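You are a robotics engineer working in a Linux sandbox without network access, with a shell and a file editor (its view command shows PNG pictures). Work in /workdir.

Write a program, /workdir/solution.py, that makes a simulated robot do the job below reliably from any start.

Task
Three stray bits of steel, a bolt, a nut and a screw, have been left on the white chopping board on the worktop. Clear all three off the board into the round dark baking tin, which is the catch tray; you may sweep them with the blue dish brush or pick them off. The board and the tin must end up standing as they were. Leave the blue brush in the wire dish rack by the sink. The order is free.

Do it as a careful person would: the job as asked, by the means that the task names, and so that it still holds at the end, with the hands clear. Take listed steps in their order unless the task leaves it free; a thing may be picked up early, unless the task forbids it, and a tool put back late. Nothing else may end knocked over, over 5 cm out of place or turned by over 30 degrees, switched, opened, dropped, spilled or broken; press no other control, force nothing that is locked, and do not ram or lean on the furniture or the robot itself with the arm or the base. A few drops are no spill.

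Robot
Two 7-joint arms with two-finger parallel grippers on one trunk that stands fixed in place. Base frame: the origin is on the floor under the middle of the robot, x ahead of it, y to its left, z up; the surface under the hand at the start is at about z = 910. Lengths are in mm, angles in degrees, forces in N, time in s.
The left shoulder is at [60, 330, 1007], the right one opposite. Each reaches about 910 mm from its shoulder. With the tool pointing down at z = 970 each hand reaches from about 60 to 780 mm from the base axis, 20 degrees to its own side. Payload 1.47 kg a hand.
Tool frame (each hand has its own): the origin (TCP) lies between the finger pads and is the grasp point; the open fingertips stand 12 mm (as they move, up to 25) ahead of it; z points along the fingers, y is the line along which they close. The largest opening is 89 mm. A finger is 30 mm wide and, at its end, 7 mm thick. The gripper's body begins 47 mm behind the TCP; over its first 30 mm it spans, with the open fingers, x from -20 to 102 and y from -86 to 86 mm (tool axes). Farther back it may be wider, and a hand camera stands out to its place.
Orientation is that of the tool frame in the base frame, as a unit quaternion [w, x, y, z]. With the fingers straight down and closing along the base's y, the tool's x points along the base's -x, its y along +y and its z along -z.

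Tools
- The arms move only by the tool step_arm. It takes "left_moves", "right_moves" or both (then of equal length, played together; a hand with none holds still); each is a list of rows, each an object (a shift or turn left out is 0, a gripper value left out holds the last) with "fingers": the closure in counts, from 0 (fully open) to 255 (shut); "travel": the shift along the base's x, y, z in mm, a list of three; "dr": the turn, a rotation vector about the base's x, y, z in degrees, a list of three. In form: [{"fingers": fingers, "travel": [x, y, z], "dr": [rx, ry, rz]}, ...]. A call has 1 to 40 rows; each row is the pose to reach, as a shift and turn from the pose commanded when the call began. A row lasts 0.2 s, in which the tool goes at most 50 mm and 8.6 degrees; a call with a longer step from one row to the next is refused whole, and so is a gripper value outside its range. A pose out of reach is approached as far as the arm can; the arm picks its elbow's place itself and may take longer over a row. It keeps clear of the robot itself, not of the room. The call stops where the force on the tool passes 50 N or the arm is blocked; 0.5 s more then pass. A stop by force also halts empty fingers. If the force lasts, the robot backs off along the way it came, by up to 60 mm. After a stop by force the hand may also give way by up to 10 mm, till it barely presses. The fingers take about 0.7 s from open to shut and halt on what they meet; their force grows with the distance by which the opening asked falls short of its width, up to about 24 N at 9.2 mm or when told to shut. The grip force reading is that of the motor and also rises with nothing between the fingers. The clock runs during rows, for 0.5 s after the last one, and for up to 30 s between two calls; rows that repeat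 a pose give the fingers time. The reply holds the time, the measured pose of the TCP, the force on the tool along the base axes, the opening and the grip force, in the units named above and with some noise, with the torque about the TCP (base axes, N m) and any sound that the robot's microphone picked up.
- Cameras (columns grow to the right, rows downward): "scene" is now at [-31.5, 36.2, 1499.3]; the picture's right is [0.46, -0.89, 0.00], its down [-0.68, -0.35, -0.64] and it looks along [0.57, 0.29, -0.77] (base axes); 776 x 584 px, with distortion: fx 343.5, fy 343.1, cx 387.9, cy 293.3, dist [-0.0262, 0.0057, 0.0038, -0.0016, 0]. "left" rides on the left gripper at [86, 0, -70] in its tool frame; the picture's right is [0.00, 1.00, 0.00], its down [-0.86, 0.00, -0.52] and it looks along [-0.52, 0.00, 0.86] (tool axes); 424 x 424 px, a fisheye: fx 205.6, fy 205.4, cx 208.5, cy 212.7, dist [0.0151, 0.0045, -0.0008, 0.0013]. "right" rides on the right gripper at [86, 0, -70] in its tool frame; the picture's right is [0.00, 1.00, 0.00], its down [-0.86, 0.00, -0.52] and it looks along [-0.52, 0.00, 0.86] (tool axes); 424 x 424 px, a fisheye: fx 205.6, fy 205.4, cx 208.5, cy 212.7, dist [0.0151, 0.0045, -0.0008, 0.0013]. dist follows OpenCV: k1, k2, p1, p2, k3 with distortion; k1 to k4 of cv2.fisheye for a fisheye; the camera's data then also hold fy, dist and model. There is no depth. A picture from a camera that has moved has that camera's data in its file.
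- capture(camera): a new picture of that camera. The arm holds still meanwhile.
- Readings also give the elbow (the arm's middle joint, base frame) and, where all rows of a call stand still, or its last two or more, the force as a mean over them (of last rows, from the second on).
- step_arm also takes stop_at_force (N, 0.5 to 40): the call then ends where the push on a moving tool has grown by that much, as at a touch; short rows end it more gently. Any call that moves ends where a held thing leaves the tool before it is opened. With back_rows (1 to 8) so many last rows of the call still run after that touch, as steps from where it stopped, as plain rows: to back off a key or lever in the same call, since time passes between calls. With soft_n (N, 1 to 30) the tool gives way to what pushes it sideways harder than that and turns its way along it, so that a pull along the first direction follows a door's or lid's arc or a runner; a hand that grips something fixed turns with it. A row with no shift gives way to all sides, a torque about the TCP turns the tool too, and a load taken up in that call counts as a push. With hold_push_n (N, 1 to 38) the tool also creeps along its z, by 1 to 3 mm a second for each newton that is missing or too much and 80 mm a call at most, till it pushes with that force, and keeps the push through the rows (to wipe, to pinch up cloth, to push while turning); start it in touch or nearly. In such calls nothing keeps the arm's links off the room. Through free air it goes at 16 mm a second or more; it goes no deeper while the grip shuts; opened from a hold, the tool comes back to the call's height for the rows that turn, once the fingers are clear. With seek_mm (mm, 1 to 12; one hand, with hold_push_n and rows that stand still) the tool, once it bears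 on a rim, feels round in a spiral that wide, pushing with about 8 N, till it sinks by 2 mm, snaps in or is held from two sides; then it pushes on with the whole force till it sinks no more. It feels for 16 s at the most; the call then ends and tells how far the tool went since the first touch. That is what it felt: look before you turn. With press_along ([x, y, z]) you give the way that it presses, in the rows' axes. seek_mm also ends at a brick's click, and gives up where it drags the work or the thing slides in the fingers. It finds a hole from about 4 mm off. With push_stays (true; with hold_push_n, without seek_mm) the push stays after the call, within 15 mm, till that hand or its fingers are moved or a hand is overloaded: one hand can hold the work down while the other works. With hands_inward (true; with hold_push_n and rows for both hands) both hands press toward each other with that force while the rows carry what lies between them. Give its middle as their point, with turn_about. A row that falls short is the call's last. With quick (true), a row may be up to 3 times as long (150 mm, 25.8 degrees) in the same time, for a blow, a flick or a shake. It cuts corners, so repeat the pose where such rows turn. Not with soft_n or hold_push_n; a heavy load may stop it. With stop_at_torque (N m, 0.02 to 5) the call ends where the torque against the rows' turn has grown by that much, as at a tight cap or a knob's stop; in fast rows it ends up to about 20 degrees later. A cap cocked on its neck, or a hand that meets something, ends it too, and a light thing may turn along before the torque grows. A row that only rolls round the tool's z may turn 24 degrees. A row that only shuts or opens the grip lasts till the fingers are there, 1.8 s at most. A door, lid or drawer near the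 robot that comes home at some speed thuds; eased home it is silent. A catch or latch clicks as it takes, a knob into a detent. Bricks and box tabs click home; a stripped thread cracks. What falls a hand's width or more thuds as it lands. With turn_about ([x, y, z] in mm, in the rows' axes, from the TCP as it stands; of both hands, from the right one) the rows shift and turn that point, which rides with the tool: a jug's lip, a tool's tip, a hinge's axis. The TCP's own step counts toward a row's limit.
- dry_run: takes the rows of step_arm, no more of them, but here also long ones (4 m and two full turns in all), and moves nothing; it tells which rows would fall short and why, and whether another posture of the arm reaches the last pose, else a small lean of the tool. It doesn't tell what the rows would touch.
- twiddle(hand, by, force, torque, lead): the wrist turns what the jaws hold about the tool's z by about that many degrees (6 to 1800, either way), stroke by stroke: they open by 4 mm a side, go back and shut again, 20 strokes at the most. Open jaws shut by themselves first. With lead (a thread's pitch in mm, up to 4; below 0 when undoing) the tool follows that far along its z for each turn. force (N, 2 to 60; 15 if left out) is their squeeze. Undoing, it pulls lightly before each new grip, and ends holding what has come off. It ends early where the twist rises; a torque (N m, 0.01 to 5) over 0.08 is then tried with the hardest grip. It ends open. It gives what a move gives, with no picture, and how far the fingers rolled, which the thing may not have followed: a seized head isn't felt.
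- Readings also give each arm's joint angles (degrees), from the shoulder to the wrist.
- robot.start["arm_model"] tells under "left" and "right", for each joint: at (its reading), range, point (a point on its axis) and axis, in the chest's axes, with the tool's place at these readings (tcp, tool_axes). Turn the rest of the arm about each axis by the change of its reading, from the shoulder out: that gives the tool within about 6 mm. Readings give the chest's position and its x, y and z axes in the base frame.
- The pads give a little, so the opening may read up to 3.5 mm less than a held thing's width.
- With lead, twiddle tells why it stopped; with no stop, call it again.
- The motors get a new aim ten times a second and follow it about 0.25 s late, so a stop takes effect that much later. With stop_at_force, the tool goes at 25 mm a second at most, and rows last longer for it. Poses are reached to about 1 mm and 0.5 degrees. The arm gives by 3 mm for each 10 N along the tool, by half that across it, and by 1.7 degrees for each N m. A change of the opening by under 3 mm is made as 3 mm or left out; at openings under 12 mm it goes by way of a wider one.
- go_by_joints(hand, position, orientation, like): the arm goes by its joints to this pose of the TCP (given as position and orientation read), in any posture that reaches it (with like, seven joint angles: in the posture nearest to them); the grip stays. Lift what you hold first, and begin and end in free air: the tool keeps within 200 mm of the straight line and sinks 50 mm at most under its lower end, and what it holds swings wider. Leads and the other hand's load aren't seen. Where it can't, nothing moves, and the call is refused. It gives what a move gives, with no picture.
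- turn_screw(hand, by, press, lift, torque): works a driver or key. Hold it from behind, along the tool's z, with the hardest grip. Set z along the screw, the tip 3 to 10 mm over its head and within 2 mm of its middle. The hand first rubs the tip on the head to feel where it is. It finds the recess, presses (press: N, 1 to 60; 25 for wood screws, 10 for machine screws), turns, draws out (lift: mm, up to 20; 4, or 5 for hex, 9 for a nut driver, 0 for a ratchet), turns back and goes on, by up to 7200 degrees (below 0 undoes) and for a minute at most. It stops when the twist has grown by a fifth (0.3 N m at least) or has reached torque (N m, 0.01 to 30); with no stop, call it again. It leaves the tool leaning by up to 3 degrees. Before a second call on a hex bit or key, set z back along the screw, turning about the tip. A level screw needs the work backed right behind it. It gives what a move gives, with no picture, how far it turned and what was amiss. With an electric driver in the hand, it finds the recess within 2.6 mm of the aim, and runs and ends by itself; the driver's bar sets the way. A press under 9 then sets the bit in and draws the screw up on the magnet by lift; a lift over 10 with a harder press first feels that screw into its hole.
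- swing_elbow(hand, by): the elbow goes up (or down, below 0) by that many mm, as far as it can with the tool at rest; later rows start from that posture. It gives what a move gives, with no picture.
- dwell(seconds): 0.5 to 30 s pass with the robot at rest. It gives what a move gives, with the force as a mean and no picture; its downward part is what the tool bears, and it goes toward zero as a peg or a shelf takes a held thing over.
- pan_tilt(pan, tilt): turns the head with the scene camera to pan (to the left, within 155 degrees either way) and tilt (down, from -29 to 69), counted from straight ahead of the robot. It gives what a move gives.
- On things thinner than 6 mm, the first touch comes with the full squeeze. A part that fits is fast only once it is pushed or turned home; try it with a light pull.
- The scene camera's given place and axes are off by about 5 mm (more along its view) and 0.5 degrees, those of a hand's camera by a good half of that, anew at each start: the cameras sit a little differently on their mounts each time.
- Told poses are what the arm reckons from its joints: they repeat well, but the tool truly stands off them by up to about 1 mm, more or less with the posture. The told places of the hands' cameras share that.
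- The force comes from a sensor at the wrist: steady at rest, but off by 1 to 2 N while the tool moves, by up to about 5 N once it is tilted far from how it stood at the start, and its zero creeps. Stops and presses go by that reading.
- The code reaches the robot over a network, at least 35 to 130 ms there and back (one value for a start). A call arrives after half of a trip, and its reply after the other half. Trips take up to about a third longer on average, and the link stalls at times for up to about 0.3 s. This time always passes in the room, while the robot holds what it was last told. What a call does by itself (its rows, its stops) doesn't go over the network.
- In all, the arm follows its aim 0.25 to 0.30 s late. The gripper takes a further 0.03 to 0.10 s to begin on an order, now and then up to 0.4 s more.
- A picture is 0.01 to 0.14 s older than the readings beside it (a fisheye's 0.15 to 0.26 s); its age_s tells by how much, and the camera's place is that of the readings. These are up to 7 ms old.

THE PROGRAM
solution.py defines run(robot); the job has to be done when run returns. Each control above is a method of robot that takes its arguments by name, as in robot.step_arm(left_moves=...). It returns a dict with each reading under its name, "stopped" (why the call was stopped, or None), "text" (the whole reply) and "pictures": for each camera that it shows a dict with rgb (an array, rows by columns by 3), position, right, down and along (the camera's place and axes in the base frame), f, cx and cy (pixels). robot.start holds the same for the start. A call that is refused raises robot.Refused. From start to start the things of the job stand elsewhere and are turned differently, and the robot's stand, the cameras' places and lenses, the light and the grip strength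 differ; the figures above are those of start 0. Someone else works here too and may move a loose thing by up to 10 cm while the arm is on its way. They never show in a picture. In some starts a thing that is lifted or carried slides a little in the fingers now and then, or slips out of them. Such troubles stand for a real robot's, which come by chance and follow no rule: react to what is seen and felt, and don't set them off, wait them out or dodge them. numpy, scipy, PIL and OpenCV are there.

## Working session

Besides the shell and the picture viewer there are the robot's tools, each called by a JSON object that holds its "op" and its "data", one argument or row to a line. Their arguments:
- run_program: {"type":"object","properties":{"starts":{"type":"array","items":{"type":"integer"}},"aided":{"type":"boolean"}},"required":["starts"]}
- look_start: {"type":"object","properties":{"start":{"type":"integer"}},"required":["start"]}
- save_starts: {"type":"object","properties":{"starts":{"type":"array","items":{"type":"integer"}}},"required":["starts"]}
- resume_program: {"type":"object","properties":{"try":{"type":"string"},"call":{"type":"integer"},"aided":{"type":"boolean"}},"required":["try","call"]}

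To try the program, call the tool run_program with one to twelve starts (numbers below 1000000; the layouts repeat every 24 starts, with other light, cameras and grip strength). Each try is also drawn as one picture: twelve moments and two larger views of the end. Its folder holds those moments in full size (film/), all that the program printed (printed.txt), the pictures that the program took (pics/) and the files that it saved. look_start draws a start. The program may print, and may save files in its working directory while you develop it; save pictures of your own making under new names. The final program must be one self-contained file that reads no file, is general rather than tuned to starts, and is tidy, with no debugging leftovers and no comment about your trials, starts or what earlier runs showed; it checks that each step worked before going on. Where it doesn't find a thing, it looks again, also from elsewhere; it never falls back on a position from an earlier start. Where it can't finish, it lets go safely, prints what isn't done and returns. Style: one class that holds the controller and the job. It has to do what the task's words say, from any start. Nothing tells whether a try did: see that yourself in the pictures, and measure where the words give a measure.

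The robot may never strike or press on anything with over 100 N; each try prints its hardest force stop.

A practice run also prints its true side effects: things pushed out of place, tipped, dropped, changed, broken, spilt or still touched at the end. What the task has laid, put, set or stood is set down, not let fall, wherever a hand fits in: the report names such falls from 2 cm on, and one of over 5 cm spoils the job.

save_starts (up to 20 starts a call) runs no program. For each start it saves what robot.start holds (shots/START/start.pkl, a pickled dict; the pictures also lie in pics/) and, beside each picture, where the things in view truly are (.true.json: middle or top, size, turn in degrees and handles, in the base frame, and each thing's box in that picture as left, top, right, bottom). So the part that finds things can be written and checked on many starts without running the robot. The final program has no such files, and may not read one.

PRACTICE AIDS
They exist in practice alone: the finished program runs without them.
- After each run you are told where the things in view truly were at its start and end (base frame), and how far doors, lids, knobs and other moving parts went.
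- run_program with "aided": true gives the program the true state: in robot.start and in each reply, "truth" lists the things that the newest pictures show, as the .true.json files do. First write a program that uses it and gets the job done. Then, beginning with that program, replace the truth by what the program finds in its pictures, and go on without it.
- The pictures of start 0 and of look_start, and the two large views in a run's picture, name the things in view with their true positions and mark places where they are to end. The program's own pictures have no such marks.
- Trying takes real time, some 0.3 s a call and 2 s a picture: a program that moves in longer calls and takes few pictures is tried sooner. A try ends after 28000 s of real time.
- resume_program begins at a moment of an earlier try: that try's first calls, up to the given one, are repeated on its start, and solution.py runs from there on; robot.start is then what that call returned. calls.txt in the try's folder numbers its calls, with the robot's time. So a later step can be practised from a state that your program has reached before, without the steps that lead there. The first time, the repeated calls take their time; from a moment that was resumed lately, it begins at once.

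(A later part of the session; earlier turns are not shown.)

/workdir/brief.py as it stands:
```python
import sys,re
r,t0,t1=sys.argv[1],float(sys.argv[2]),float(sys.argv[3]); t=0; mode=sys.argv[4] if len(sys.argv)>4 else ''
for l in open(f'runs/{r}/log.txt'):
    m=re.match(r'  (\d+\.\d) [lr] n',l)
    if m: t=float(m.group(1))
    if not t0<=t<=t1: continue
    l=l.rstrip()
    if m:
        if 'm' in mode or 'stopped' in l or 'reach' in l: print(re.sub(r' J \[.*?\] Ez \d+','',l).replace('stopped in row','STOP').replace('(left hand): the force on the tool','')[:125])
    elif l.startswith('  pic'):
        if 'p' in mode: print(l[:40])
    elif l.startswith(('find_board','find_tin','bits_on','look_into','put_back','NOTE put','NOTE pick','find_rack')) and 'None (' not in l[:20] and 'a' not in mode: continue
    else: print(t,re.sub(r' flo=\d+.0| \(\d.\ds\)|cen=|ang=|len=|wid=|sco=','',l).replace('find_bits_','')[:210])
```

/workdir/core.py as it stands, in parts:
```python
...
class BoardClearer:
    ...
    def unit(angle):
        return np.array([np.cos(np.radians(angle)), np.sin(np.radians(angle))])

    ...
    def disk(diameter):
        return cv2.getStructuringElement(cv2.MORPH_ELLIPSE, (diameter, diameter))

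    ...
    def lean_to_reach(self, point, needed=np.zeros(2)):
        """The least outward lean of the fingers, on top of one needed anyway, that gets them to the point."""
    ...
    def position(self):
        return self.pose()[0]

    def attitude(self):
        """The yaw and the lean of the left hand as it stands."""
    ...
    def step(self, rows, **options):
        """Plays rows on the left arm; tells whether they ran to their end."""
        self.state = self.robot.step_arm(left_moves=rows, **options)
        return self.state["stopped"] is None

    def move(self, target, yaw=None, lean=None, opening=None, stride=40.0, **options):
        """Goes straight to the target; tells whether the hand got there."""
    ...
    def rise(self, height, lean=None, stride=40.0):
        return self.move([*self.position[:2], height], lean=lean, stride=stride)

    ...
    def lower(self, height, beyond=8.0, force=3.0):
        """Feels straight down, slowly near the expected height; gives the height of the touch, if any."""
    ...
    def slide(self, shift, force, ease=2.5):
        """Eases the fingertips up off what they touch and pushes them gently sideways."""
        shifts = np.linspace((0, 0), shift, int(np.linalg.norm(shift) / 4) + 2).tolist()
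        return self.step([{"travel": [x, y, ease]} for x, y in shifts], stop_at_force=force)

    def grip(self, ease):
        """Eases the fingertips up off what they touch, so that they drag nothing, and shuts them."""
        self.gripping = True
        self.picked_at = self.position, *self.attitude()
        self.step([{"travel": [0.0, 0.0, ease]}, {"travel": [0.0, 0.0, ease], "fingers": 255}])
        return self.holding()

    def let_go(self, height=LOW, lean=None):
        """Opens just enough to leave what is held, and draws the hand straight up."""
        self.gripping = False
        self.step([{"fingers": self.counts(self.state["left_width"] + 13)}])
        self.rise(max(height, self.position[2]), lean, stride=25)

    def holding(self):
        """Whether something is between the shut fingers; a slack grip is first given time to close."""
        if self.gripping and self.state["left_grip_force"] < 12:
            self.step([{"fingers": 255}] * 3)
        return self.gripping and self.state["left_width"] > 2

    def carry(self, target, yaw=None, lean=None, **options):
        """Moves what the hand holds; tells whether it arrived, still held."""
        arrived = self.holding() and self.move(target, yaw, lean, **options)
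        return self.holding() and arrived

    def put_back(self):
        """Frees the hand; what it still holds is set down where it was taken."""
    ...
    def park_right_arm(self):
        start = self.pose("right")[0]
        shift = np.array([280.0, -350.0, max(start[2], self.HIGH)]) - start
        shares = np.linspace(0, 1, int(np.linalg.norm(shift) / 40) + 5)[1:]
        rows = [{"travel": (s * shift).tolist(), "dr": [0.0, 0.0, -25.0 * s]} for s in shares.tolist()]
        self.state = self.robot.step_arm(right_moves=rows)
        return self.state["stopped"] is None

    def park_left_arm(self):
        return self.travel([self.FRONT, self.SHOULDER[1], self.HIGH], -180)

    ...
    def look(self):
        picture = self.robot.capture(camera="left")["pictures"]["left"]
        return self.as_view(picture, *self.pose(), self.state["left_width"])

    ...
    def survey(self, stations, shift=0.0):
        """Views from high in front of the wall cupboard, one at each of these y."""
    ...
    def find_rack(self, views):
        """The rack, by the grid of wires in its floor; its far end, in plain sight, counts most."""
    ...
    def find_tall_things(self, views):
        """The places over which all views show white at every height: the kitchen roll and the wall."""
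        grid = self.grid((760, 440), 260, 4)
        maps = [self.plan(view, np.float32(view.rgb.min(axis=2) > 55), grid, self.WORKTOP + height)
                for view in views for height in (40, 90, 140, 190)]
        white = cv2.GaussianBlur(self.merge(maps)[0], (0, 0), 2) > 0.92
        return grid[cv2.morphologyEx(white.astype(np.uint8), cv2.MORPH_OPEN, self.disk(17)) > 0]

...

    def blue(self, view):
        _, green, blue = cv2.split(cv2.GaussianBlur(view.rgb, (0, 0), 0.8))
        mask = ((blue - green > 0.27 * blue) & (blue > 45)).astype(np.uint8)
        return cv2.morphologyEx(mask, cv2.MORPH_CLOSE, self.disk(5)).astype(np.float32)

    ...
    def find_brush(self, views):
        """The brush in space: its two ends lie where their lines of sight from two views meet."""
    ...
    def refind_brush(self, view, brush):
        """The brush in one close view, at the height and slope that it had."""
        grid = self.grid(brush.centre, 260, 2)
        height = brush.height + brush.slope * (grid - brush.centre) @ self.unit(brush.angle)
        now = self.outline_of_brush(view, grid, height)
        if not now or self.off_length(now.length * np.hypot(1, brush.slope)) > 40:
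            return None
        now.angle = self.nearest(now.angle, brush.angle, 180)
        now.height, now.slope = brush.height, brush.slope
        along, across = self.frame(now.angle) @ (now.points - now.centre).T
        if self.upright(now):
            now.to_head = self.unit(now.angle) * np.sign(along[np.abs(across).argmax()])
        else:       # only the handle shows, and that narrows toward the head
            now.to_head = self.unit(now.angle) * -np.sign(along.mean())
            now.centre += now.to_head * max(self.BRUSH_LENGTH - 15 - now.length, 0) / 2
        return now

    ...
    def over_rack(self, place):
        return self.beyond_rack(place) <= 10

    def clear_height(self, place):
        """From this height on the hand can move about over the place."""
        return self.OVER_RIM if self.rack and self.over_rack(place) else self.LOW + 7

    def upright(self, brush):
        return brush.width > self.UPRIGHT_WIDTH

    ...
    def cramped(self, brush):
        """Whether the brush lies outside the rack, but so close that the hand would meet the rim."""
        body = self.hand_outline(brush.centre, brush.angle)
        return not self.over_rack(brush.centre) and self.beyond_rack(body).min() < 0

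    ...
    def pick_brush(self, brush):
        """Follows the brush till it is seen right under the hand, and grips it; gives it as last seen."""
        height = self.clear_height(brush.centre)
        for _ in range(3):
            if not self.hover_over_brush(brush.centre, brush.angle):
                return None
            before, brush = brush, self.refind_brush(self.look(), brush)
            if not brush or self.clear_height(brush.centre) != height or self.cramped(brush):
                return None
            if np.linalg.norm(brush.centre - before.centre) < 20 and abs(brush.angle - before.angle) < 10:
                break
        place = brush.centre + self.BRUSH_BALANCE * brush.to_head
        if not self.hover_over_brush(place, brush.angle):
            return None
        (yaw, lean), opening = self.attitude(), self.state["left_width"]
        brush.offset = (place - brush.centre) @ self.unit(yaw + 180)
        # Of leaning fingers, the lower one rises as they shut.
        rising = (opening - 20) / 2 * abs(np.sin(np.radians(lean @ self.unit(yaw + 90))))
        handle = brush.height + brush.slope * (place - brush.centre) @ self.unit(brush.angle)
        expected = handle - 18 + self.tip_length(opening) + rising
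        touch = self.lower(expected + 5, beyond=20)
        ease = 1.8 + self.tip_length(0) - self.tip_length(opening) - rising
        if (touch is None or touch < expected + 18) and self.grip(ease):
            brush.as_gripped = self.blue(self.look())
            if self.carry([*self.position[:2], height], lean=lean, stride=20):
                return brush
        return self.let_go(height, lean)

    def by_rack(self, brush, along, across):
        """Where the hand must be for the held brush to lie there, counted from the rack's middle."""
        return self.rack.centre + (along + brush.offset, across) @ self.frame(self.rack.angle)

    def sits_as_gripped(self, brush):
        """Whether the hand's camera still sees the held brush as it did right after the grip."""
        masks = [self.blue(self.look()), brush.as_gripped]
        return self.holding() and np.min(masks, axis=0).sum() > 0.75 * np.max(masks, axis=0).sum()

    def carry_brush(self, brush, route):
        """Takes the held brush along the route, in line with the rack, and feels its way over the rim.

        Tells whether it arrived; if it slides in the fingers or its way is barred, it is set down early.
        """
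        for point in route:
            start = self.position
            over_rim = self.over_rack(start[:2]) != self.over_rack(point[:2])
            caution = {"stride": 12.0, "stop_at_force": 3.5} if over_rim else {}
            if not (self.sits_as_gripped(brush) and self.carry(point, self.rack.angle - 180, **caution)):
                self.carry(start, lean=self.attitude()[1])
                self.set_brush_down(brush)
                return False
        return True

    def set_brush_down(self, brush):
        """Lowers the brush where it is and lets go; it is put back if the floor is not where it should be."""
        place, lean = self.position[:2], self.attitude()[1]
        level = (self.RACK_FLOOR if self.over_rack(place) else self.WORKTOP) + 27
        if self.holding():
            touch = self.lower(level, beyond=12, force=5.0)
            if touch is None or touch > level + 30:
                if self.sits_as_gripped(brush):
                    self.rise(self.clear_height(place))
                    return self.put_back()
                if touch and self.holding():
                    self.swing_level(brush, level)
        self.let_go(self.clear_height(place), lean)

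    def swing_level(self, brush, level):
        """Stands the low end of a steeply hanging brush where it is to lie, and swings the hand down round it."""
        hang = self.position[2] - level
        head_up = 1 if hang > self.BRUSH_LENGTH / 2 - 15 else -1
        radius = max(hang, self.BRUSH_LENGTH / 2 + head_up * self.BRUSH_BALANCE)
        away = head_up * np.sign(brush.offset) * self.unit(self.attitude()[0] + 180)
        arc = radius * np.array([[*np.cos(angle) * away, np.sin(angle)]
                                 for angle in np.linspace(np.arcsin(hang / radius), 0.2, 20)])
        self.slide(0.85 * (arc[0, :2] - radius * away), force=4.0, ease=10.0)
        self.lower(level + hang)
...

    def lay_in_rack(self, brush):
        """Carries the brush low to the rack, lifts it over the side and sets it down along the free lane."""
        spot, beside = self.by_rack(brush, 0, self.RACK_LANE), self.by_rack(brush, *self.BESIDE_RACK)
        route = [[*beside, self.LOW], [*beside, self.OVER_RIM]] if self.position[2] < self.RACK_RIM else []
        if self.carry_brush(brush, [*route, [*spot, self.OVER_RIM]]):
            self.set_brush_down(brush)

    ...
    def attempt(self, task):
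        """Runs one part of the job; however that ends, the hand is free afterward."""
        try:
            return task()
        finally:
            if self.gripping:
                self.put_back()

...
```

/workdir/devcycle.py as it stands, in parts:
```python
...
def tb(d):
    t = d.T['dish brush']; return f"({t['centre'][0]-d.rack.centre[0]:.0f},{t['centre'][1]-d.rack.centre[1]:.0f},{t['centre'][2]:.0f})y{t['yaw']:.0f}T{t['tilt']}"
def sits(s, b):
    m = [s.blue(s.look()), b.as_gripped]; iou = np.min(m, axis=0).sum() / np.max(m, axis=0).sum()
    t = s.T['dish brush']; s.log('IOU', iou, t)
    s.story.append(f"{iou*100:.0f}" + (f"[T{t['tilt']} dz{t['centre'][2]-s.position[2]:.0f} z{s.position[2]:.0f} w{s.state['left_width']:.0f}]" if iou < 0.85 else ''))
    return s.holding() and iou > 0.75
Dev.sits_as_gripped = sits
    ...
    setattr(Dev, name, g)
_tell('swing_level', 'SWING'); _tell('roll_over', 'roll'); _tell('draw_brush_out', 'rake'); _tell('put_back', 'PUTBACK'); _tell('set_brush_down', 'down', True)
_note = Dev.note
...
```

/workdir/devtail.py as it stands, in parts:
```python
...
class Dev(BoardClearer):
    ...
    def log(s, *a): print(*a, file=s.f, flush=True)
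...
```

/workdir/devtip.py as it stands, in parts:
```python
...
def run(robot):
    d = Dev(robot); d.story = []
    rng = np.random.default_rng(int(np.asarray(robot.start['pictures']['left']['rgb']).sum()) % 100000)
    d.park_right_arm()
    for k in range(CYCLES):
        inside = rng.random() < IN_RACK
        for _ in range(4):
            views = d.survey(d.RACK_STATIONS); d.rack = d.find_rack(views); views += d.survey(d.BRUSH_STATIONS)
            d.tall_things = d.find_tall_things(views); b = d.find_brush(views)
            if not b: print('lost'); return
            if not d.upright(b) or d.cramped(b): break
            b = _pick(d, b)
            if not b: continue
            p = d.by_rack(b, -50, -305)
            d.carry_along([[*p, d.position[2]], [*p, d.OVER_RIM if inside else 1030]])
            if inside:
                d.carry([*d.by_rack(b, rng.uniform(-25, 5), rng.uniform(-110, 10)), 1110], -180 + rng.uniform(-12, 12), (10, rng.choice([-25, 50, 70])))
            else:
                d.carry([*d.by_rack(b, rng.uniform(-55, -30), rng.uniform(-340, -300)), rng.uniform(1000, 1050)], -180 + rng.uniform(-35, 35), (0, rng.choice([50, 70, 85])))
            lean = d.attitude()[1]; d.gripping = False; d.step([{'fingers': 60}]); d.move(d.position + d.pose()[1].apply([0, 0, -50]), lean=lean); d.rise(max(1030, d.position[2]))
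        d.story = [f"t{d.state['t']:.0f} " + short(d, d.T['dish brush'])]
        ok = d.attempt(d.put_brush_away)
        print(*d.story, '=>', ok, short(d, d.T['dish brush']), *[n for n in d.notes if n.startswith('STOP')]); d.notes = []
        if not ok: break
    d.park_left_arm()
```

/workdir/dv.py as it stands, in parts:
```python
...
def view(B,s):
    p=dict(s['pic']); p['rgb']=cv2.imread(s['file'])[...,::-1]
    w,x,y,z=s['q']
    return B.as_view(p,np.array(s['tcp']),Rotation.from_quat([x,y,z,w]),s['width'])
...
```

```bash
cd /workdir && python - <<'E'
s=open('core.py').read()
def rep(a,b):
    global s
    assert s.count(a)==1,(s.count(a),a)
    s=s.replace(a,b)
rep('''    def blue(self, view):
        _, green''','''    def blue(self, view, gaps=5):
        """The blue pixels, with the gaps that gloss leaves in them closed up to this width."""
        _, green''')
rep("cv2.MORPH_CLOSE, self.disk(5)).astype(np.float32)","cv2.MORPH_CLOSE, self.disk(gaps)).astype(np.float32)")
rep("brush.as_gripped = self.blue(self.look())","brush.as_gripped = self.blue(self.look(), gaps=61)")
rep("masks = [self.blue(self.look()), brush.as_gripped]","masks = [self.blue(self.look(), gaps=61), brush.as_gripped]")
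rep("> 0.75 * np.max(masks","> 0.8 * np.max(masks")
rep('''        if self.upright(now):
            now.to_head = self.unit(now.angle) * np.sign(along[np.abs(across).argmax()])
        else:       # only the handle shows, and that narrows toward the head
            now.to_head = self.unit(now.angle) * -np.sign(along.mean())
            now.centre += now.to_head * max(self.BRUSH_LENGTH - 15 - now.length, 0) / 2
        return now''','''        axis, hidden = self.unit(now.angle), self.BRUSH_LENGTH - now.length
        if self.upright(now):       # the hand hides the end that is far from its camera
            now.to_head = axis * np.sign(along[np.abs(across).argmax()])
            now.centre += axis * np.sign((now.centre - view.eye[:2]) @ axis) * max(hidden - 4, 0) / 2
        else:                       # only the handle shows, and that narrows toward the head
            now.to_head = axis * -np.sign(along.mean())
            now.centre += now.to_head * max(hidden - 15, 0) / 2
        return now''')
rep('''        brush.offset = (place - brush.centre) @ self.unit(yaw + 180)
''','''        brush.offset, brush.lean = np.array([place - brush.centre, lean]) @ self.unit(yaw + 180)
''')
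rep('''            caution = {"stride": 12.0, "stop_at_force": 3.5} if over_rim else {}
            if not (self.sits_as_gripped(brush) and self.carry(point, self.rack.angle - 180, **caution)):''','''            caution = {"stride": 12.0, "stop_at_force": 3.5} if over_rim else {}
            lean = self.lean_to_reach(np.array(point), keeps_level)
            if not (self.sits_as_gripped(brush) and self.carry(point, self.rack.angle - 180, lean, **caution)):''')
rep('''        for point in route:
            start = self.position
''','''        keeps_level = max(brush.lean, 0) * self.unit(self.rack.angle)
        for point in route:
            start = self.position
''')
open('core.py','w').write(s)
t=open('devcycle.py').read()
t=t.replace("s.blue(s.look())","s.blue(s.look(), 61)").replace("iou > 0.75","iou > 0.8").replace("iou < 0.85","iou < 0.88")
open('devcycle.py','w').write(t)
E
cat > devhang.py <<'E'

def run(robot):
    d = Dev(robot); d.story = []
    rng = np.random.default_rng(int(np.asarray(robot.start['pictures']['left']['rgb']).sum()) % 100000)
    d.park_right_arm()
    for k, (inside, pitch) in enumerate([(0, 70), (1, 70), (0, 85), (1, 85), (0, 50)]):
        d.story = [f"t{d.state['t']:.0f} in{inside} p{pitch}"]
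        views = d.survey(d.RACK_STATIONS); d.rack = d.find_rack(views); views += d.survey(d.BRUSH_STATIONS)
        d.tall_things = d.find_tall_things(views); b = d.find_brush(views)
        if not d.upright(b) or d.cramped(b): d.attempt(d.put_brush_away); b = d.find_brush(d.survey(d.RACK_STATIONS))
        b = d.pick_brush(b)
        if not b: print(*d.story); continue
        p = d.by_rack(b, 0, -330) + (0, 0); p[0] = d.rack.centre[0] - 55 + b.offset
        if not d.carry_brush(b, [[*p, d.position[2]]]): print(*d.story); continue
        d.set_brush_down(b)
        # grip it again with the hand leaning far along it, and straighten the hand in the air
        lean = np.array([pitch, 0.]); tip = 16 * np.sin(np.radians(pitch))
        d.move([p[0] - tip, p[1], 1030], -180, lean, opening=40); d.lower(940, beyond=20); d.grip(2)
        d.move([p[0], p[1], 1105], -180, lean); d.move([*d.by_rack(b, *d.BESIDE_RACK), 1120], -180, (0, 0))
        if inside:
            d.rise(1215); d.move([*d.by_rack(b, 0, d.RACK_LANE), 1215], -180); d.rise(1125)
        d.sits_as_gripped(b); d.set_brush_down(b)
        print(*d.story)
    d.story = []; ok = d.attempt(d.put_brush_away); print(*d.story, ok, tb(d))
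    d.park_left_arm()
E
cat core.py devtail.py devcycle.py devhang.py > solution.py
```

```text
(no output)
```

{"op": "run_program", "data": {
  "starts": [1,8],
  "aided": true
}}

```text
start 1: the program ran to its end; ended at 351 s after 216 calls; force stops 0; side effects: none; picture: runs/038_start1/film.png
truly, at the start (base frame, mm): bolt middle [600.0, 254.0, 926.0], turned -90.0 degrees; sandwich tin middle [475.0, -7.0, 933.0], turned 6.0 degrees; steel nut middle [520.0, 254.0, 924.0], turned -90.0 degrees; steel screw middle [560.0, 184.0, 925.0], turned -90.0 degrees; dish brush middle [545.0, 424.0, 930.0], turned -151.0 degrees; dish rack top [590.0, 730.0, 941.0], turned 0.0 degrees; dishwasher start button middle [404.0, 95.0, 794.0], slid to -0.0 (shut 0.0, open 3.0); chopping board middle [560.0, 224.0, 915.0], turned 0.0 degrees; dishwasher programme button middle [404.0, 151.0, 794.0], slid to -0.0 (shut 0.0, open 3.0)
truly, at the end (base frame, mm): bolt middle [600.0, 254.0, 926.0], turned -90.0 degrees; sandwich tin middle [475.0, -7.0, 933.0], turned 6.0 degrees; steel nut middle [520.0, 254.0, 924.0], turned -90.0 degrees; steel screw middle [560.0, 184.0, 925.0], turned -90.0 degrees; dish brush middle [597.0, 736.0, 961.0], turned 180.0 degrees; dish rack top [590.0, 730.0, 941.0], turned 0.0 degrees; chopping board middle [560.0, 224.0, 915.0], turned 0.0 degrees; gas hob front left knob middle [460.0, -440.0, 929.0], turned to 0.0 degrees (shut 0.0, open 160.0); gas hob back left knob middle [460.0, -506.0, 929.0], turned to 0.0 degrees (shut 0.0, open 160.0); dishwasher power button middle [404.0, 406.0, 794.0], slid to -0.0 (shut 0.0, open 3.0); gas hob back right knob middle [460.0, -572.0, 929.0], turned to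 0.0 degrees (shut 0.0, open 160.0); front left burner cap middle [565.0, -270.0, 940.0], turned -90.0 degrees; dishwasher programme button middle [404.0, 151.0, 794.0], slid to -0.0 (shut 0.0, open 3.0); front left pan support middle [565.0, -270.0, 938.0], turned -90.0 degrees; kitchen roll middle [810.0, 420.0, 1043.0], turned -90.0 degrees; dishwasher start button middle [404.0, 95.0, 794.0], slid to -0.0 (shut 0.0, open 3.0)
truly, parts that move: dishwasher start button slides from 0 (shut) to 3 (open) mm: -0 at the start, -0 to -0 on the way, -0 at the end; dishwasher programme button slides from 0 (shut) to 3 (open) mm: -0 at the start, -0 to -0 on the way, -0 at the end; gas hob front left knob turns from 0 (shut) to 160 (open) degrees: 0 at the start, 0 to 0 on the way, 0 at the end; gas hob back left knob turns from 0 (shut) to 160 (open) degrees: 0 at the start, 0 to 0 on the way, 0 at the end; gas hob back right knob turns from 0 (shut) to 160 (open) degrees: 0 at the start, 0 to 0 on the way, 0 at the end; oven temperature knob turns from 0 (shut) to 260 (open) degrees: 0 at the start, 0 to 0 on the way, 0 at the end; gas hob front right knob turns from 0 (shut) to 160 (open) degrees: 0 at the start, 0 to 0 on the way, 0 at the end; oven function knob turns from 0 (shut) to 180 (open) degrees: 0 at the start, 0 to 0 on the way, 0 at the end
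t3 in0 p70 97 down >(-49,-330,930)y-180T0 11[T67 dz-53 z1120 w18] down 8[T67 dz-53 z1084 w18] SWING >(-51,-291,930)y-176T0
t81 in1 p70
t102 in0 p85 96 down >(-50,-330,930)y-180T0 9[T0 dz-190 z1120 w0] down >(-50,-330,930)y-180T0
t158 in1 p85 95 down >(-48,-330,930)y-180T0 0[T0 dz-194 z1124 w0] down >(-48,-330,930)y-180T0
t215 in0 p50 95 down >(-50,-330,930)y-180T0 28[T50 dz-41 z1120 w17] down 30[T48 dz-40 z1056 w17] SWING >(-48,-295,930)y-180T0
92 93 93 down >(7,-58,961)y180T1 True (7,-58,961)y180T1

start 8: the program ran to its end; ended at 390 s after 235 calls; force stops 0; side effects: none; picture: runs/038_start8/film.png
truly, at the start (base frame, mm): bolt middle [445.0, 320.0, 926.0], turned -90.0 degrees; sandwich tin middle [420.0, 41.0, 933.0], turned -166.0 degrees; steel nut middle [365.0, 320.0, 924.0], turned -90.0 degrees; steel screw middle [405.0, 250.0, 925.0], turned -90.0 degrees; dish brush middle [431.0, 478.0, 930.0], turned -23.0 degrees; dish rack top [490.0, 730.0, 941.0], turned 0.0 degrees; chopping board middle [405.0, 290.0, 915.0], turned 0.0 degrees; dishwasher start button middle [304.0, 95.0, 794.0], slid to -0.0 (shut 0.0, open 3.0); dishwasher programme button middle [304.0, 151.0, 794.0], slid to -0.0 (shut 0.0, open 3.0); front left burner cap middle [465.0, -270.0, 940.0], turned -90.0 degrees; front left pan support middle [465.0, -270.0, 938.0], turned -90.0 degrees; kitchen roll middle [655.0, 486.0, 1043.0], turned -90.0 degrees; dishwasher power button middle [304.0, 406.0, 794.0], slid to -0.0 (shut 0.0, open 3.0); oven function knob middle [295.0, -230.0, 792.0], turned to 0.0 degrees (shut 0.0, open 180.0)
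truly, at the end (base frame, mm): bolt middle [445.0, 320.0, 926.0], turned -90.0 degrees; sandwich tin middle [420.0, 41.0, 933.0], turned -166.0 degrees; steel nut middle [365.0, 320.0, 924.0], turned -90.0 degrees; steel screw middle [405.0, 250.0, 925.0], turned -90.0 degrees; dish brush middle [497.0, 744.0, 961.0], turned 1.0 degrees; dish rack top [490.0, 730.0, 941.0], turned 0.0 degrees; chopping board middle [405.0, 290.0, 915.0], turned 0.0 degrees; gas hob front left knob middle [360.0, -440.0, 929.0], turned to 0.0 degrees (shut 0.0, open 160.0); gas hob back left knob middle [360.0, -506.0, 929.0], turned to 0.0 degrees (shut 0.0, open 160.0); front left burner cap middle [465.0, -270.0, 940.0], turned -90.0 degrees; front left pan support middle [465.0, -270.0, 938.0], turned -90.0 degrees; kitchen roll middle [665.0, 484.0, 1043.0], turned -92.0 degrees; gas hob back right knob middle [360.0, -572.0, 929.0], turned to 0.0 degrees (shut 0.0, open 160.0); kitchen roll holder middle [670.0, 475.0, 1084.0], turned -90.0 degrees; oven temperature knob middle [295.0, -405.0, 792.0], turned to 0.0 degrees (shut 0.0, open 260.0); gas hob front right knob middle [360.0, -638.0, 929.0], turned to 0.0 degrees (shut 0.0, open 160.0)
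truly, parts that move: dishwasher start button slides from 0 (shut) to 3 (open) mm: -0 at the start, -0 to -0 on the way, -0 at the end; dishwasher programme button slides from 0 (shut) to 3 (open) mm: -0 at the start, -0 to -0 on the way, -0 at the end; dishwasher power button slides from 0 (shut) to 3 (open) mm: -0 at the start, -0 to -0 on the way, -0 at the end; oven function knob turns from 0 (shut) to 180 (open) degrees: 0 at the start, 0 to 0 on the way, 0 at the end; gas hob front left knob turns from 0 (shut) to 160 (open) degrees: 0 at the start, 0 to 0 on the way, 0 at the end; gas hob back left knob turns from 0 (shut) to 160 (open) degrees: 0 at the start, 0 to 0 on the way, 0 at the end; gas hob back right knob turns from 0 (shut) to 160 (open) degrees: 0 at the start, 0 to 0 on the way, 0 at the end; oven temperature knob turns from 0 (shut) to 260 (open) degrees: 0 at the start, 0 to 0 on the way, 0 at the end
t3 in0 p70 97 down >(-54,-328,930)y0T4 19[T70 dz2 z1120 w17] down 19[T70 dz3 z1029 w17] SWING >(-121,-298,929)y2T0
t70 in1 p70 97 down >(-53,-329,930)y1T0 18[T66 dz-1 z1125 w17] down 16[T66 dz-0 z1061 w17] SWING >(-8,-58,961)y4T1
t145 in0 p85 94 down >(-51,-327,930)y1T4 16[T4 dz-191 z1121 w0] down >(-51,-327,930)y1T4
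t210 in1 p85 95 down >(-53,-327,930)y1T4 0[T4 dz-195 z1125 w0] down >(-53,-327,930)y1T4
t265 in0 p50 95 down >(-52,-329,930)y0T0 32[T49 dz4 z1120 w18] down >(-56,-293,930)y1T4
95 95 94 down >(3,-56,961)y1T1 True (3,-56,961)y1T1
```

```bash
cd /workdir && python brief.py 038_start8 48 72 m | cut -c1-170| head -40; echo; python brief.py 038_start1 88 103 m | cut -c1-170 | head -30; grep "MOVED kitchen" runs/038_start8/log.txt
```

```text
  49.0 l n2 [452.3, 470.1, 953.5] F [-0.5, 0.0, 0.2] w 16.8 27.6
49.0 grip -> True
  50.5 l n4 [466.8, 469.2, 1104.6] F [-0.3, -0.2, -0.4] w 16.8 27.9
  52.9 l n9 [454.2, 505.9, 1120.5] F [-0.2, -0.2, -0.6] w 16.8 28.4
52.9    MOVED dish brush [440.0, 472.0, 930.0] [428.0, 507.0, 1123.0] 2.0 70
52.9 IOU 0.1938649 {'name': 'dish brush', 'centre': [428.0, 507.0, 1123.0], 'size': [250.0, 50.0, 39.0], 'yaw': 2.0, 'tilt': 70, 'foot_top_z': [999.0, 1248.0], 'handles':
  57.7 l n15 [454.7, 506.0, 1028.9] F [0.1, 0.0, 0.4] w 16.8 28.4 STOP 9  changed by as much as was asked; the commanded pose
57.7 lower -> 1028.9
57.7    MOVED dish brush [428.0, 507.0, 1123.0] [429.0, 507.0, 1032.0] 1.0 70
57.7 IOU 0.19141506 {'name': 'dish brush', 'centre': [429.0, 507.0, 1032.0], 'size': [250.0, 50.0, 39.0], 'yaw': 1.0, 'tilt': 70, 'foot_top_z': [907.0, 1156.0], 'handles'
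  61.8 l n16 [510.8, 505.3, 1038.3] F [-0.5, -0.1, -0.4] w 16.8 27.7
  62.6 l n1 [510.4, 505.2, 1037.0] F [-0.4, -0.3, -0.3] w 16.8 27.6
  64.8 l n11 [510.6, 505.8, 1029.0] F [0.0, 0.1, 0.4] w 16.8 28.1 STOP 8  changed by as much as was asked; the commanded pose
64.8 lower -> 1029.0
  67.0 l n20 [490.5, 505.8, 1026.3] F [-0.2, -0.1, -0.7] w 16.8 27.9 STOP 8  changed by as much as was asked; the commanded p
  68.1 l n7 [490.9, 505.9, 1025.7] F [-0.2, -0.1, 0.4] w 16.8 28.3 STOP 1  changed by as much as was asked; the commanded pos
68.1 lower -> 1025.7
68.1 swing_level -> None
  69.1 l n1 [490.9, 505.9, 1025.7] F [0.0, -0.1, 0.3] w 29.6 0.0
  69.9 l n1 [490.6, 505.2, 1025.5] F [0.2, -0.1, 0.4] w 29.6 0.1
69.9 set_brush_down -> None
69.9    MOVED dish brush [429.0, 507.0, 1032.0] [373.0, 502.0, 929.0] 2.0 0
69.9    MOVED kitchen roll [655.0, 486.0, 1043.0] [665.0, 484.0, 1043.0] -92.0 0
  71.3 l n4 [420.0, 506.1, 1004.4] F [0.0, -0.3, 0.2] w 88.8 0.2

  89.2 l n4 [469.9, 709.5, 1149.4] F [-0.2, 0.1, -0.1] w 88.7 0.1
  92.4 l n7 [419.6, 469.6, 1149.6] F [-0.1, 0.0, 0.2] w 88.7 0.0
  94.0 l n4 [420.0, 330.1, 1150.5] F [-0.3, 0.3, -0.1] w 88.7 0.0
94.0 find_tall_things -> 3645p
94.0 find_brush -> {[541.7 502.9] hei=928.9 -177.1 slo=0.00 44.6 mis=2.4}
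94.0 cramped -> False
  95.8 l n4 [420.5, 330.8, 1150.2] F [0.0, 0.2, 0.1] w 50.7 0.1
  98.6 l n11 [420.1, 502.3, 1150.1] F [0.1, 0.0, 0.0] w 50.7 0.0
  100.1 l n4 [419.8, 502.8, 1002.3] F [-0.1, 0.3, 0.2] w 50.7 0.0
  101.5 l n4 [542.2, 502.8, 1001.4] F [-0.1, 0.2, 0.1] w 50.7 0.1
101.5    MOVED dish brush [539.0, 503.0, 930.0] [503.0, 455.0, 930.0] -173.0 0
101.5 refind_brush -> None
101.5 NOTE refind_brush failed t=101.5
101.5 pick_brush -> None
   MOVED kitchen roll [655.0, 486.0, 1043.0] [665.0, 484.0, 1043.0] -92.0 0
```

```bash
cd /workdir && python - <<'E'
s=open('core.py').read()
a=s.index("    def set_brush_down(self, brush):"); b=s.index("    def lay_in_rack(self, brush):")
s=s[:a]+'''    def set_brush_down(self, brush):
        """Lowers the brush where it is and lets go; it is put back if the floor is not where it should be."""
        place, lean = self.position[:2], self.attitude()[1]
        level = (self.RACK_FLOOR if self.over_rack(place) else self.WORKTOP) + 27
        for _ in range(4):
            touch = self.holding() and self.lower(level, beyond=12, force=5.0)
            if not self.holding() or touch and touch < level + 30:
                break
            if self.sits_as_gripped(brush):
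                self.rise(self.clear_height(place))
                return self.put_back()
            self.swing_down(brush, self.position[2] - level)
        self.let_go(self.clear_height(place), lean)

    def swing_down(self, brush, hang):
        """Stands a steeply hanging brush on its low end and, pressing lightly, swings it down round that end."""
        head_up = 1 if hang > self.BRUSH_LENGTH / 2 - 15 else -1
        away = 0.6 * hang * head_up * np.sign(brush.offset) * self.unit(self.attitude()[0] + 180)
        self.slide(-away / 2, force=4.0, ease=10.0)
        self.lower(self.position[2] - 10)
        self.step([{"travel": [x, y, 0.0]} for x, y in np.linspace((0, 0), away, 30).tolist()], hold_push_n=5)

'''+s[b:]
open('core.py','w').write(s)
t=open('devcycle.py').read().replace("'swing_level'","'swing_down'"); open('devcycle.py','w').write(t)
t=open('devhang.py').read()
t=t.replace("[(0, 70), (1, 70), (0, 85), (1, 85), (0, 50)]","[(0, 70, 0), (1, 70, 0), (0, 70, 18), (1, 70, 18), (0, 42, 0), (0, 58, 0)]").replace("(inside, pitch) in","(inside, pitch, more) in").replace("p{pitch}","p{pitch+more}")
t=t.replace("1120], -180, (0, 0))","1120], -180, (-more, 0))").replace("d.rise(1215); d.move([*d.by_rack(b, 0, d.RACK_LANE), 1215], -180); d.rise(1125)","d.rise(1215, (-more, 0)); d.move([*d.by_rack(b, 0, d.RACK_LANE), 1215], -180, (-more, 0)); d.rise(1125, (-more, 0))")
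t=t.replace("(0, 70, 18), (1, 70, 18)","(0, 77, 0), (1, 77, 0)")
open('devhang.py','w').write(t)
E
cp core.py core_v5.py; cat core.py devtail.py devcycle.py devhang.py > solution.py
```

```text
(no output)
```

{"op": "run_program", "data": {
  "starts": [25,8],
  "aided": true
}}

```text
start 25: the program crashed; ended at 122 s after 71 calls; force stops 0; side effects: dish brush tipped; dish brush on the floor; picture: runs/039_start25/film.png
truly, at the start (base frame, mm): bolt middle [600.0, 254.0, 926.0], turned -90.0 degrees; sandwich tin middle [475.0, -7.0, 933.0], turned 6.0 degrees; steel nut middle [520.0, 254.0, 924.0], turned -90.0 degrees; dish brush middle [545.0, 424.0, 930.0], turned -151.0 degrees; dish rack top [590.0, 730.0, 941.0], turned 0.0 degrees; dishwasher start button middle [404.0, 95.0, 794.0], slid to -0.0 (shut 0.0, open 3.0); dishwasher programme button middle [404.0, 151.0, 794.0], slid to -0.0 (shut 0.0, open 3.0); chopping board middle [560.0, 224.0, 915.0], turned 0.0 degrees; dishwasher power button middle [404.0, 406.0, 794.0], slid to -0.0 (shut 0.0, open 3.0); front left burner cap middle [565.0, -270.0, 940.0], turned -90.0 degrees; front left pan support middle [565.0, -270.0, 938.0], turned -90.0 degrees; oven function knob middle [395.0, -230.0, 792.0], turned to 0.0 degrees (shut 0.0, open 180.0)
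truly, at the end (base frame, mm): bolt middle [600.0, 254.0, 926.0], turned -90.0 degrees; sandwich tin middle [475.0, -7.0, 933.0], turned 6.0 degrees; steel nut middle [520.0, 254.0, 924.0], turned -90.0 degrees; steel screw middle [560.0, 184.0, 925.0], turned -90.0 degrees; dish brush middle [320.0, 476.0, 92.0], turned 175.0 degrees; chopping board middle [560.0, 224.0, 915.0], turned 0.0 degrees; gas hob front left knob middle [460.0, -440.0, 929.0], turned to 0.0 degrees (shut 0.0, open 160.0); gas hob back left knob middle [460.0, -506.0, 929.0], turned to 0.0 degrees (shut 0.0, open 160.0); gas hob back right knob middle [460.0, -572.0, 929.0], turned to 0.0 degrees (shut 0.0, open 160.0); front left burner cap middle [565.0, -270.0, 940.0], turned -90.0 degrees; dishwasher power button middle [404.0, 406.0, 794.0], slid to -0.0 (shut 0.0, open 3.0); front left pan support middle [565.0, -270.0, 938.0], turned -90.0 degrees; oven temperature knob middle [395.0, -405.0, 792.0], turned to 0.0 degrees (shut 0.0, open 260.0); oven function knob middle [395.0, -230.0, 792.0], turned to 0.0 degrees (shut 0.0, open 180.0); dishwasher programme button middle [404.0, 151.0, 794.0], slid to -0.0 (shut 0.0, open 3.0); kitchen roll middle [810.0, 420.0, 1043.0], turned -90.0 degrees
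truly, parts that move: dishwasher start button slides from 0 (shut) to 3 (open) mm: -0 at the start, -0 to -0 on the way, -0 at the end; dishwasher programme button slides from 0 (shut) to 3 (open) mm: -0 at the start, -0 to -0 on the way, -0 at the end; dishwasher power button slides from 0 (shut) to 3 (open) mm: -0 at the start, -0 to -0 on the way, -0 at the end; oven function knob turns from 0 (shut) to 180 (open) degrees: 0 at the start, 0 to 0 on the way, 0 at the end; gas hob front left knob turns from 0 (shut) to 160 (open) degrees: 0 at the start, 0 to 0 on the way, 0 at the end; gas hob back left knob turns from 0 (shut) to 160 (open) degrees: 0 at the start, 0 to 0 on the way, 0 at the end; gas hob back right knob turns from 0 (shut) to 160 (open) degrees: 0 at the start, 0 to 0 on the way, 0 at the end; oven temperature knob turns from 0 (shut) to 260 (open) degrees: 0 at the start, 0 to 0 on the way, 0 at the end
t3 in0 p70 98 down >(-52,-330,930)y180T0 13[T70 dz-50 z1120 w18] down 13[T70 dz-50 z1082 w18] SWING 16[T61 dz-47 z1074 w17] SWING 23[T52 dz-43 z1062 w17] SWING 30[T45 dz-39 z1050 w17] SWING >(-266,-324,92)y175T126
Traceback (most recent call last):
  File "solution.py", line 1002, in run
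    if not d.upright(b) or d.cramped(b): d.attempt(d.put_brush_away); b = d.find_brush(d.survey(d.RACK_STATIONS))
           ~~~~~~~~~^^^
  File "solution.py", line 709, in upright
    return brush.width > self.UPRIGHT_WIDTH
           ^^^^^^^^^^^
AttributeError: 'NoneType' object has no attribute 'width'

start 8: the program crashed; ended at 121 s after 70 calls; force stops 0; side effects: dish brush tipped; dish brush on the floor; dish brush was dropped, not set down; picture: runs/039_start8/film.png
truly, at the start (base frame, mm): bolt middle [445.0, 320.0, 926.0], turned -90.0 degrees; sandwich tin middle [420.0, 41.0, 933.0], turned -166.0 degrees; steel nut middle [365.0, 320.0, 924.0], turned -90.0 degrees; steel screw middle [405.0, 250.0, 925.0], turned -90.0 degrees; dish brush middle [431.0, 478.0, 930.0], turned -23.0 degrees; dish rack top [490.0, 730.0, 941.0], turned 0.0 degrees; chopping board middle [405.0, 290.0, 915.0], turned 0.0 degrees; dishwasher start button middle [304.0, 95.0, 794.0], slid to -0.0 (shut 0.0, open 3.0); dishwasher programme button middle [304.0, 151.0, 794.0], slid to -0.0 (shut 0.0, open 3.0); front left burner cap middle [465.0, -270.0, 940.0], turned -90.0 degrees; front left pan support middle [465.0, -270.0, 938.0], turned -90.0 degrees; kitchen roll middle [655.0, 486.0, 1043.0], turned -90.0 degrees; dishwasher power button middle [304.0, 406.0, 794.0], slid to -0.0 (shut 0.0, open 3.0); oven function knob middle [295.0, -230.0, 792.0], turned to 0.0 degrees (shut 0.0, open 180.0)
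truly, at the end (base frame, mm): bolt middle [445.0, 320.0, 926.0], turned -90.0 degrees; sandwich tin middle [420.0, 41.0, 933.0], turned -166.0 degrees; steel nut middle [365.0, 320.0, 924.0], turned -90.0 degrees; steel screw middle [405.0, 250.0, 925.0], turned -90.0 degrees; dish brush middle [-114.0, 561.0, 12.0], turned -178.0 degrees; chopping board middle [405.0, 290.0, 915.0], turned 0.0 degrees; gas hob front left knob middle [360.0, -440.0, 929.0], turned to 0.0 degrees (shut 0.0, open 160.0); gas hob back left knob middle [360.0, -506.0, 929.0], turned to 0.0 degrees (shut 0.0, open 160.0); front left burner cap middle [465.0, -270.0, 940.0], turned -90.0 degrees; front left pan support middle [465.0, -270.0, 938.0], turned -90.0 degrees; kitchen roll middle [655.0, 486.0, 1043.0], turned -90.0 degrees; gas hob back right knob middle [360.0, -572.0, 929.0], turned to 0.0 degrees (shut 0.0, open 160.0); kitchen roll holder middle [670.0, 475.0, 1084.0], turned -90.0 degrees; oven temperature knob middle [295.0, -405.0, 792.0], turned to 0.0 degrees (shut 0.0, open 260.0); gas hob front right knob middle [360.0, -638.0, 929.0], turned to 0.0 degrees (shut 0.0, open 160.0); oven function knob middle [295.0, -230.0, 792.0], turned to 0.0 degrees (shut 0.0, open 180.0)
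truly, parts that move: dishwasher start button slides from 0 (shut) to 3 (open) mm: -0 at the start, -0 to -0 on the way, -0 at the end; dishwasher programme button slides from 0 (shut) to 3 (open) mm: -0 at the start, -0 to -0 on the way, -0 at the end; dishwasher power button slides from 0 (shut) to 3 (open) mm: -0 at the start, -0 to -0 on the way, -0 at the end; oven function knob turns from 0 (shut) to 180 (open) degrees: 0 at the start, 0 to 0 on the way, 0 at the end; gas hob front left knob turns from 0 (shut) to 160 (open) degrees: 0 at the start, 0 to 0 on the way, 0 at the end; gas hob back left knob turns from 0 (shut) to 160 (open) degrees: 0 at the start, 0 to 0 on the way, 0 at the end; gas hob back right knob turns from 0 (shut) to 160 (open) degrees: 0 at the start, 0 to 0 on the way, 0 at the end; oven temperature knob turns from 0 (shut) to 260 (open) degrees: 0 at the start, 0 to 0 on the way, 0 at the end
t3 in0 p70 97 down >(-53,-327,930)y0T4 19[T70 dz3 z1121 w17] down 19[T70 dz3 z1029 w17] SWING 18[T68 dz2 z1029 w17] SWING 19[T68 dz3 z1028 w17] SWING 20[T67 dz2 z1028 w17] SWING >(-608,-241,12)y-177T144
Traceback (most recent call last):
  File "solution.py", line 1002, in run
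    if not d.upright(b) or d.cramped(b): d.attempt(d.put_brush_away); b = d.find_brush(d.survey(d.RACK_STATIONS))
           ~~~~~~~~~^^^
  File "solution.py", line 709, in upright
    return brush.width > self.UPRIGHT_WIDTH
           ^^^^^^^^^^^
AttributeError: 'NoneType' object has no attribute 'width'
```

```bash
cd /workdir && for r in 039_start25 039_start8; do python - $r <<'E'
import sys,re
L=open(f'/workdir/runs/{sys.argv[1]}/log.txt').read().split('\n')
i=[k for k,l in enumerate(L) if l.startswith('IOU')][1]
for l in L[i:i+34]:
    if l.startswith(('  pic','lower','   MOVED')): continue
    print(re.sub(r" J \[.*?\] Ez \d+|'name': 'dish brush', |'size': \[.*?\], ",'',l).replace('(left hand): the force on the tool changed by as much as was asked; the commanded pose is now the','')[:330])
print()
E
done
```

```text
IOU 0.13475344 {'centre': [488.0, 503.0, 1071.0], 'yaw': 179.0, 'tilt': 70, 'foot_top_z': [947.0, 1195.0], 'handles': [[504.0, 504.0, 1008.0]]}
  54.1 l n15 [490.0, 504.9, 1081.7] F [0.3, 0.0, 0.0] w 17.5 27.4 stopped in row 5 (left hand): the force on the tool changed by as much as was asked; the commanded pose now lies on the  
IOU 0.1253972 {'centre': [488.0, 503.0, 1032.0], 'yaw': 179.0, 'tilt': 70, 'foot_top_z': [908.0, 1157.0], 'handles': [[504.0, 504.0, 969.0]]}
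  57.4 l n12 [533.9, 504.6, 1091.2] F [-0.1, 0.1, -0.6] w 17.5 27.8  
  58.2 l n1 [533.7, 504.4, 1088.8] F [0.2, 0.2, -0.5] w 17.5 27.8  
  60.3 l n11 [533.9, 505.1, 1081.7] F [0.2, 0.1, 0.3] w 17.5 28.0 stopped in row 8 (left hand): the force on the tool changed by as much as was asked; the commanded pose now lies on the  
  66.9 l n30 [447.1, 504.9, 1074.0] F [1.2, 0.0, 2.9] w 17.1 27.9  
swing_down -> None (0.0s)
  68.0 l n11 [446.6, 504.7, 1074.0] F [0.1, -0.1, 2.1] w 17.1 28.0 stopped in row 1 (left hand): the force on the tool changed by as much as was asked; the commanded pose now lies on the  
IOU 0.1591791 {'centre': [454.0, 503.0, 1027.0], 'yaw': 180.0, 'tilt': 61, 'foot_top_z': [908.0, 1146.0], 'handles': [[480.0, 504.0, 967.0]]}
  71.2 l n12 [487.9, 504.7, 1083.5] F [0.2, 0.1, -0.6] w 17.1 28.0  
  72.0 l n1 [488.1, 504.7, 1080.5] F [0.2, 0.1, -0.6] w 17.1 28.0  
  74.1 l n11 [488.2, 504.7, 1074.3] F [0.2, 0.2, 0.1] w 17.1 27.9 stopped in row 8 (left hand): the force on the tool changed by as much as was asked; the commanded pose now lies on the  
  80.7 l n30 [405.1, 504.6, 1062.3] F [1.0, 0.0, 1.7] w 17.1 27.8  
swing_down -> None (0.0s)
  81.7 l n10 [405.1, 504.9, 1061.7] F [-0.1, -0.1, -0.1] w 17.1 27.9 stopped in row 1 (left hand): the force on the tool changed by as much as was asked; the commanded pose now lies on the  
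IOU 0.22852102 {'centre': [422.0, 503.0, 1019.0], 'yaw': 179.0, 'tilt': 52, 'foot_top_z': [908.0, 1130.0], 'handles': [[457.0, 504.0, 964.0]]}
  84.8 l n11 [443.0, 504.9, 1072.2] F [0.0, 0.0, -0.8] w 17.1 27.9  
  85.6 l n1 [443.0, 505.0, 1069.3] F [0.2, -0.1, -0.7] w 17.1 28.4  
  87.9 l n11 [443.5, 505.1, 1061.5] F [0.4, 0.2, 0.3] w 17.1 27.5 stopped in row 9 (left hand): the force on the tool changed by as much as was asked; the commanded pose now lies on the  
  94.5 l n30 [368.9, 505.3, 1050.1] F [1.4, 0.2, 3.2] w 17.1 27.6  
swing_down -> None (0.0s)

IOU 0.19074209 {'centre': [428.0, 506.0, 1124.0], 'yaw': 2.0, 'tilt': 70, 'foot_top_z': [999.0, 1248.0], 'handles': [[400.0, 505.0, 1182.0]]}
  55.9 l n15 [454.7, 505.2, 1029.4] F [-0.3, 0.1, 0.1] w 16.8 28.0 stopped in row 9 (left hand): the force on the tool changed by as much as was asked; the commanded pose now lies on the  
IOU 0.19235705 {'centre': [428.0, 506.0, 1032.0], 'yaw': 2.0, 'tilt': 70, 'foot_top_z': [907.0, 1156.0], 'handles': [[400.0, 505.0, 1091.0]]}
  58.4 l n8 [481.7, 504.9, 1039.0] F [-0.2, 0.0, -0.7] w 16.8 28.0  
  59.2 l n1 [481.9, 505.1, 1035.7] F [-0.1, 0.1, -0.4] w 16.8 27.4  
  61.3 l n10 [482.1, 505.0, 1029.2] F [0.2, 0.0, -0.1] w 16.8 27.8 stopped in row 8 (left hand): the force on the tool changed by as much as was asked; the commanded pose now lies on the  
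  67.9 l n30 [428.2, 505.4, 1028.7] F [1.4, -0.2, 4.5] w 16.8 27.9  
swing_down -> None (0.0s)
  69.0 l n8 [427.4, 504.8, 1028.9] F [0.0, -0.1, 0.7] w 16.8 27.9 stopped in row 1 (left hand): the force on the tool changed by as much as was asked; the commanded pose now lies on the  
IOU 0.18425311 {'centre': [401.0, 506.0, 1031.0], 'yaw': 1.0, 'tilt': 68, 'foot_top_z': [907.0, 1155.0], 'handles': [[371.0, 505.0, 1089.0]]}
  71.4 l n8 [454.2, 505.1, 1038.5] F [-0.2, 0.0, -0.6] w 16.8 27.9  
  72.2 l n1 [454.6, 505.8, 1035.9] F [-0.2, -0.2, -0.7] w 16.8 27.3  
  74.3 l n11 [454.2, 505.7, 1028.8] F [0.1, 0.0, 0.0] w 16.8 27.3 stopped in row 8 (left hand): the force on the tool changed by as much as was asked; the commanded pose now lies on the  
  80.9 l n30 [400.2, 505.4, 1028.6] F [1.0, -0.5, 4.4] w 16.8 28.1  
swing_down -> None (0.0s)
  82.0 l n8 [399.3, 504.9, 1028.4] F [0.1, -0.2, 0.5] w 16.8 28.1 stopped in row 1 (left hand): the force on the tool changed by as much as was asked; the commanded pose now lies on the  
IOU 0.18950014 {'centre': [373.0, 506.0, 1031.0], 'yaw': 1.0, 'tilt': 68, 'foot_top_z': [907.0, 1154.0], 'handles': [[342.0, 505.0, 1088.0]]}
  84.5 l n8 [427.2, 505.0, 1038.7] F [-0.3, 0.0, -0.7] w 16.8 27.9  
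  85.2 l n1 [426.8, 505.5, 1035.5] F [0.0, -0.1, -0.6] w 16.8 27.8  
  87.3 l n10 [426.5, 505.3, 1028.6] F [-0.4, 0.0, 0.2] w 16.8 27.8 stopped in row 7 (left hand): the force on the tool changed by as much as was asked; the commanded pose now lies on the  
  93.9 l n30 [373.5, 505.1, 1028.1] F [1.2, 0.0, 4.0] w 16.8 28.0  
swing_down -> None (0.0s)
```

```bash
cd /workdir && python - <<'E'
s=open('core.py').read()
a=s.index("    def swing_down(self, brush, hang):"); b=s.index("    def lay_in_rack(self, brush):")
s=s[:a]+'''    def swing_down(self, brush, hang):
        """Stands a hanging brush on its low end and presses it level, drawing the hand away from that end."""
        head_up = 1 if hang > self.BRUSH_LENGTH / 2 - 15 else -1
        away = 0.4 * hang * head_up * np.sign(brush.offset) * self.unit(self.attitude()[0] + 180)
        self.slide(-away, force=4.0, ease=10.0)
        self.lower(self.position[2] - 10)
        self.step([{"travel": [x, y, 0.0]} for x, y in np.linspace((0, 0), away, 30).tolist()], hold_push_n=16)

'''+s[b:]
open('core.py','w').write(s)
t=open('devhang.py').read()
t=t.replace("        if not d.upright(b) or","        if not b: print('lost'); return\n        if not d.upright(b) or")
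open('devhang.py','w').write(t)
E
cat core.py devtail.py devcycle.py devhang.py > solution.py
```

```text
(no output)
```

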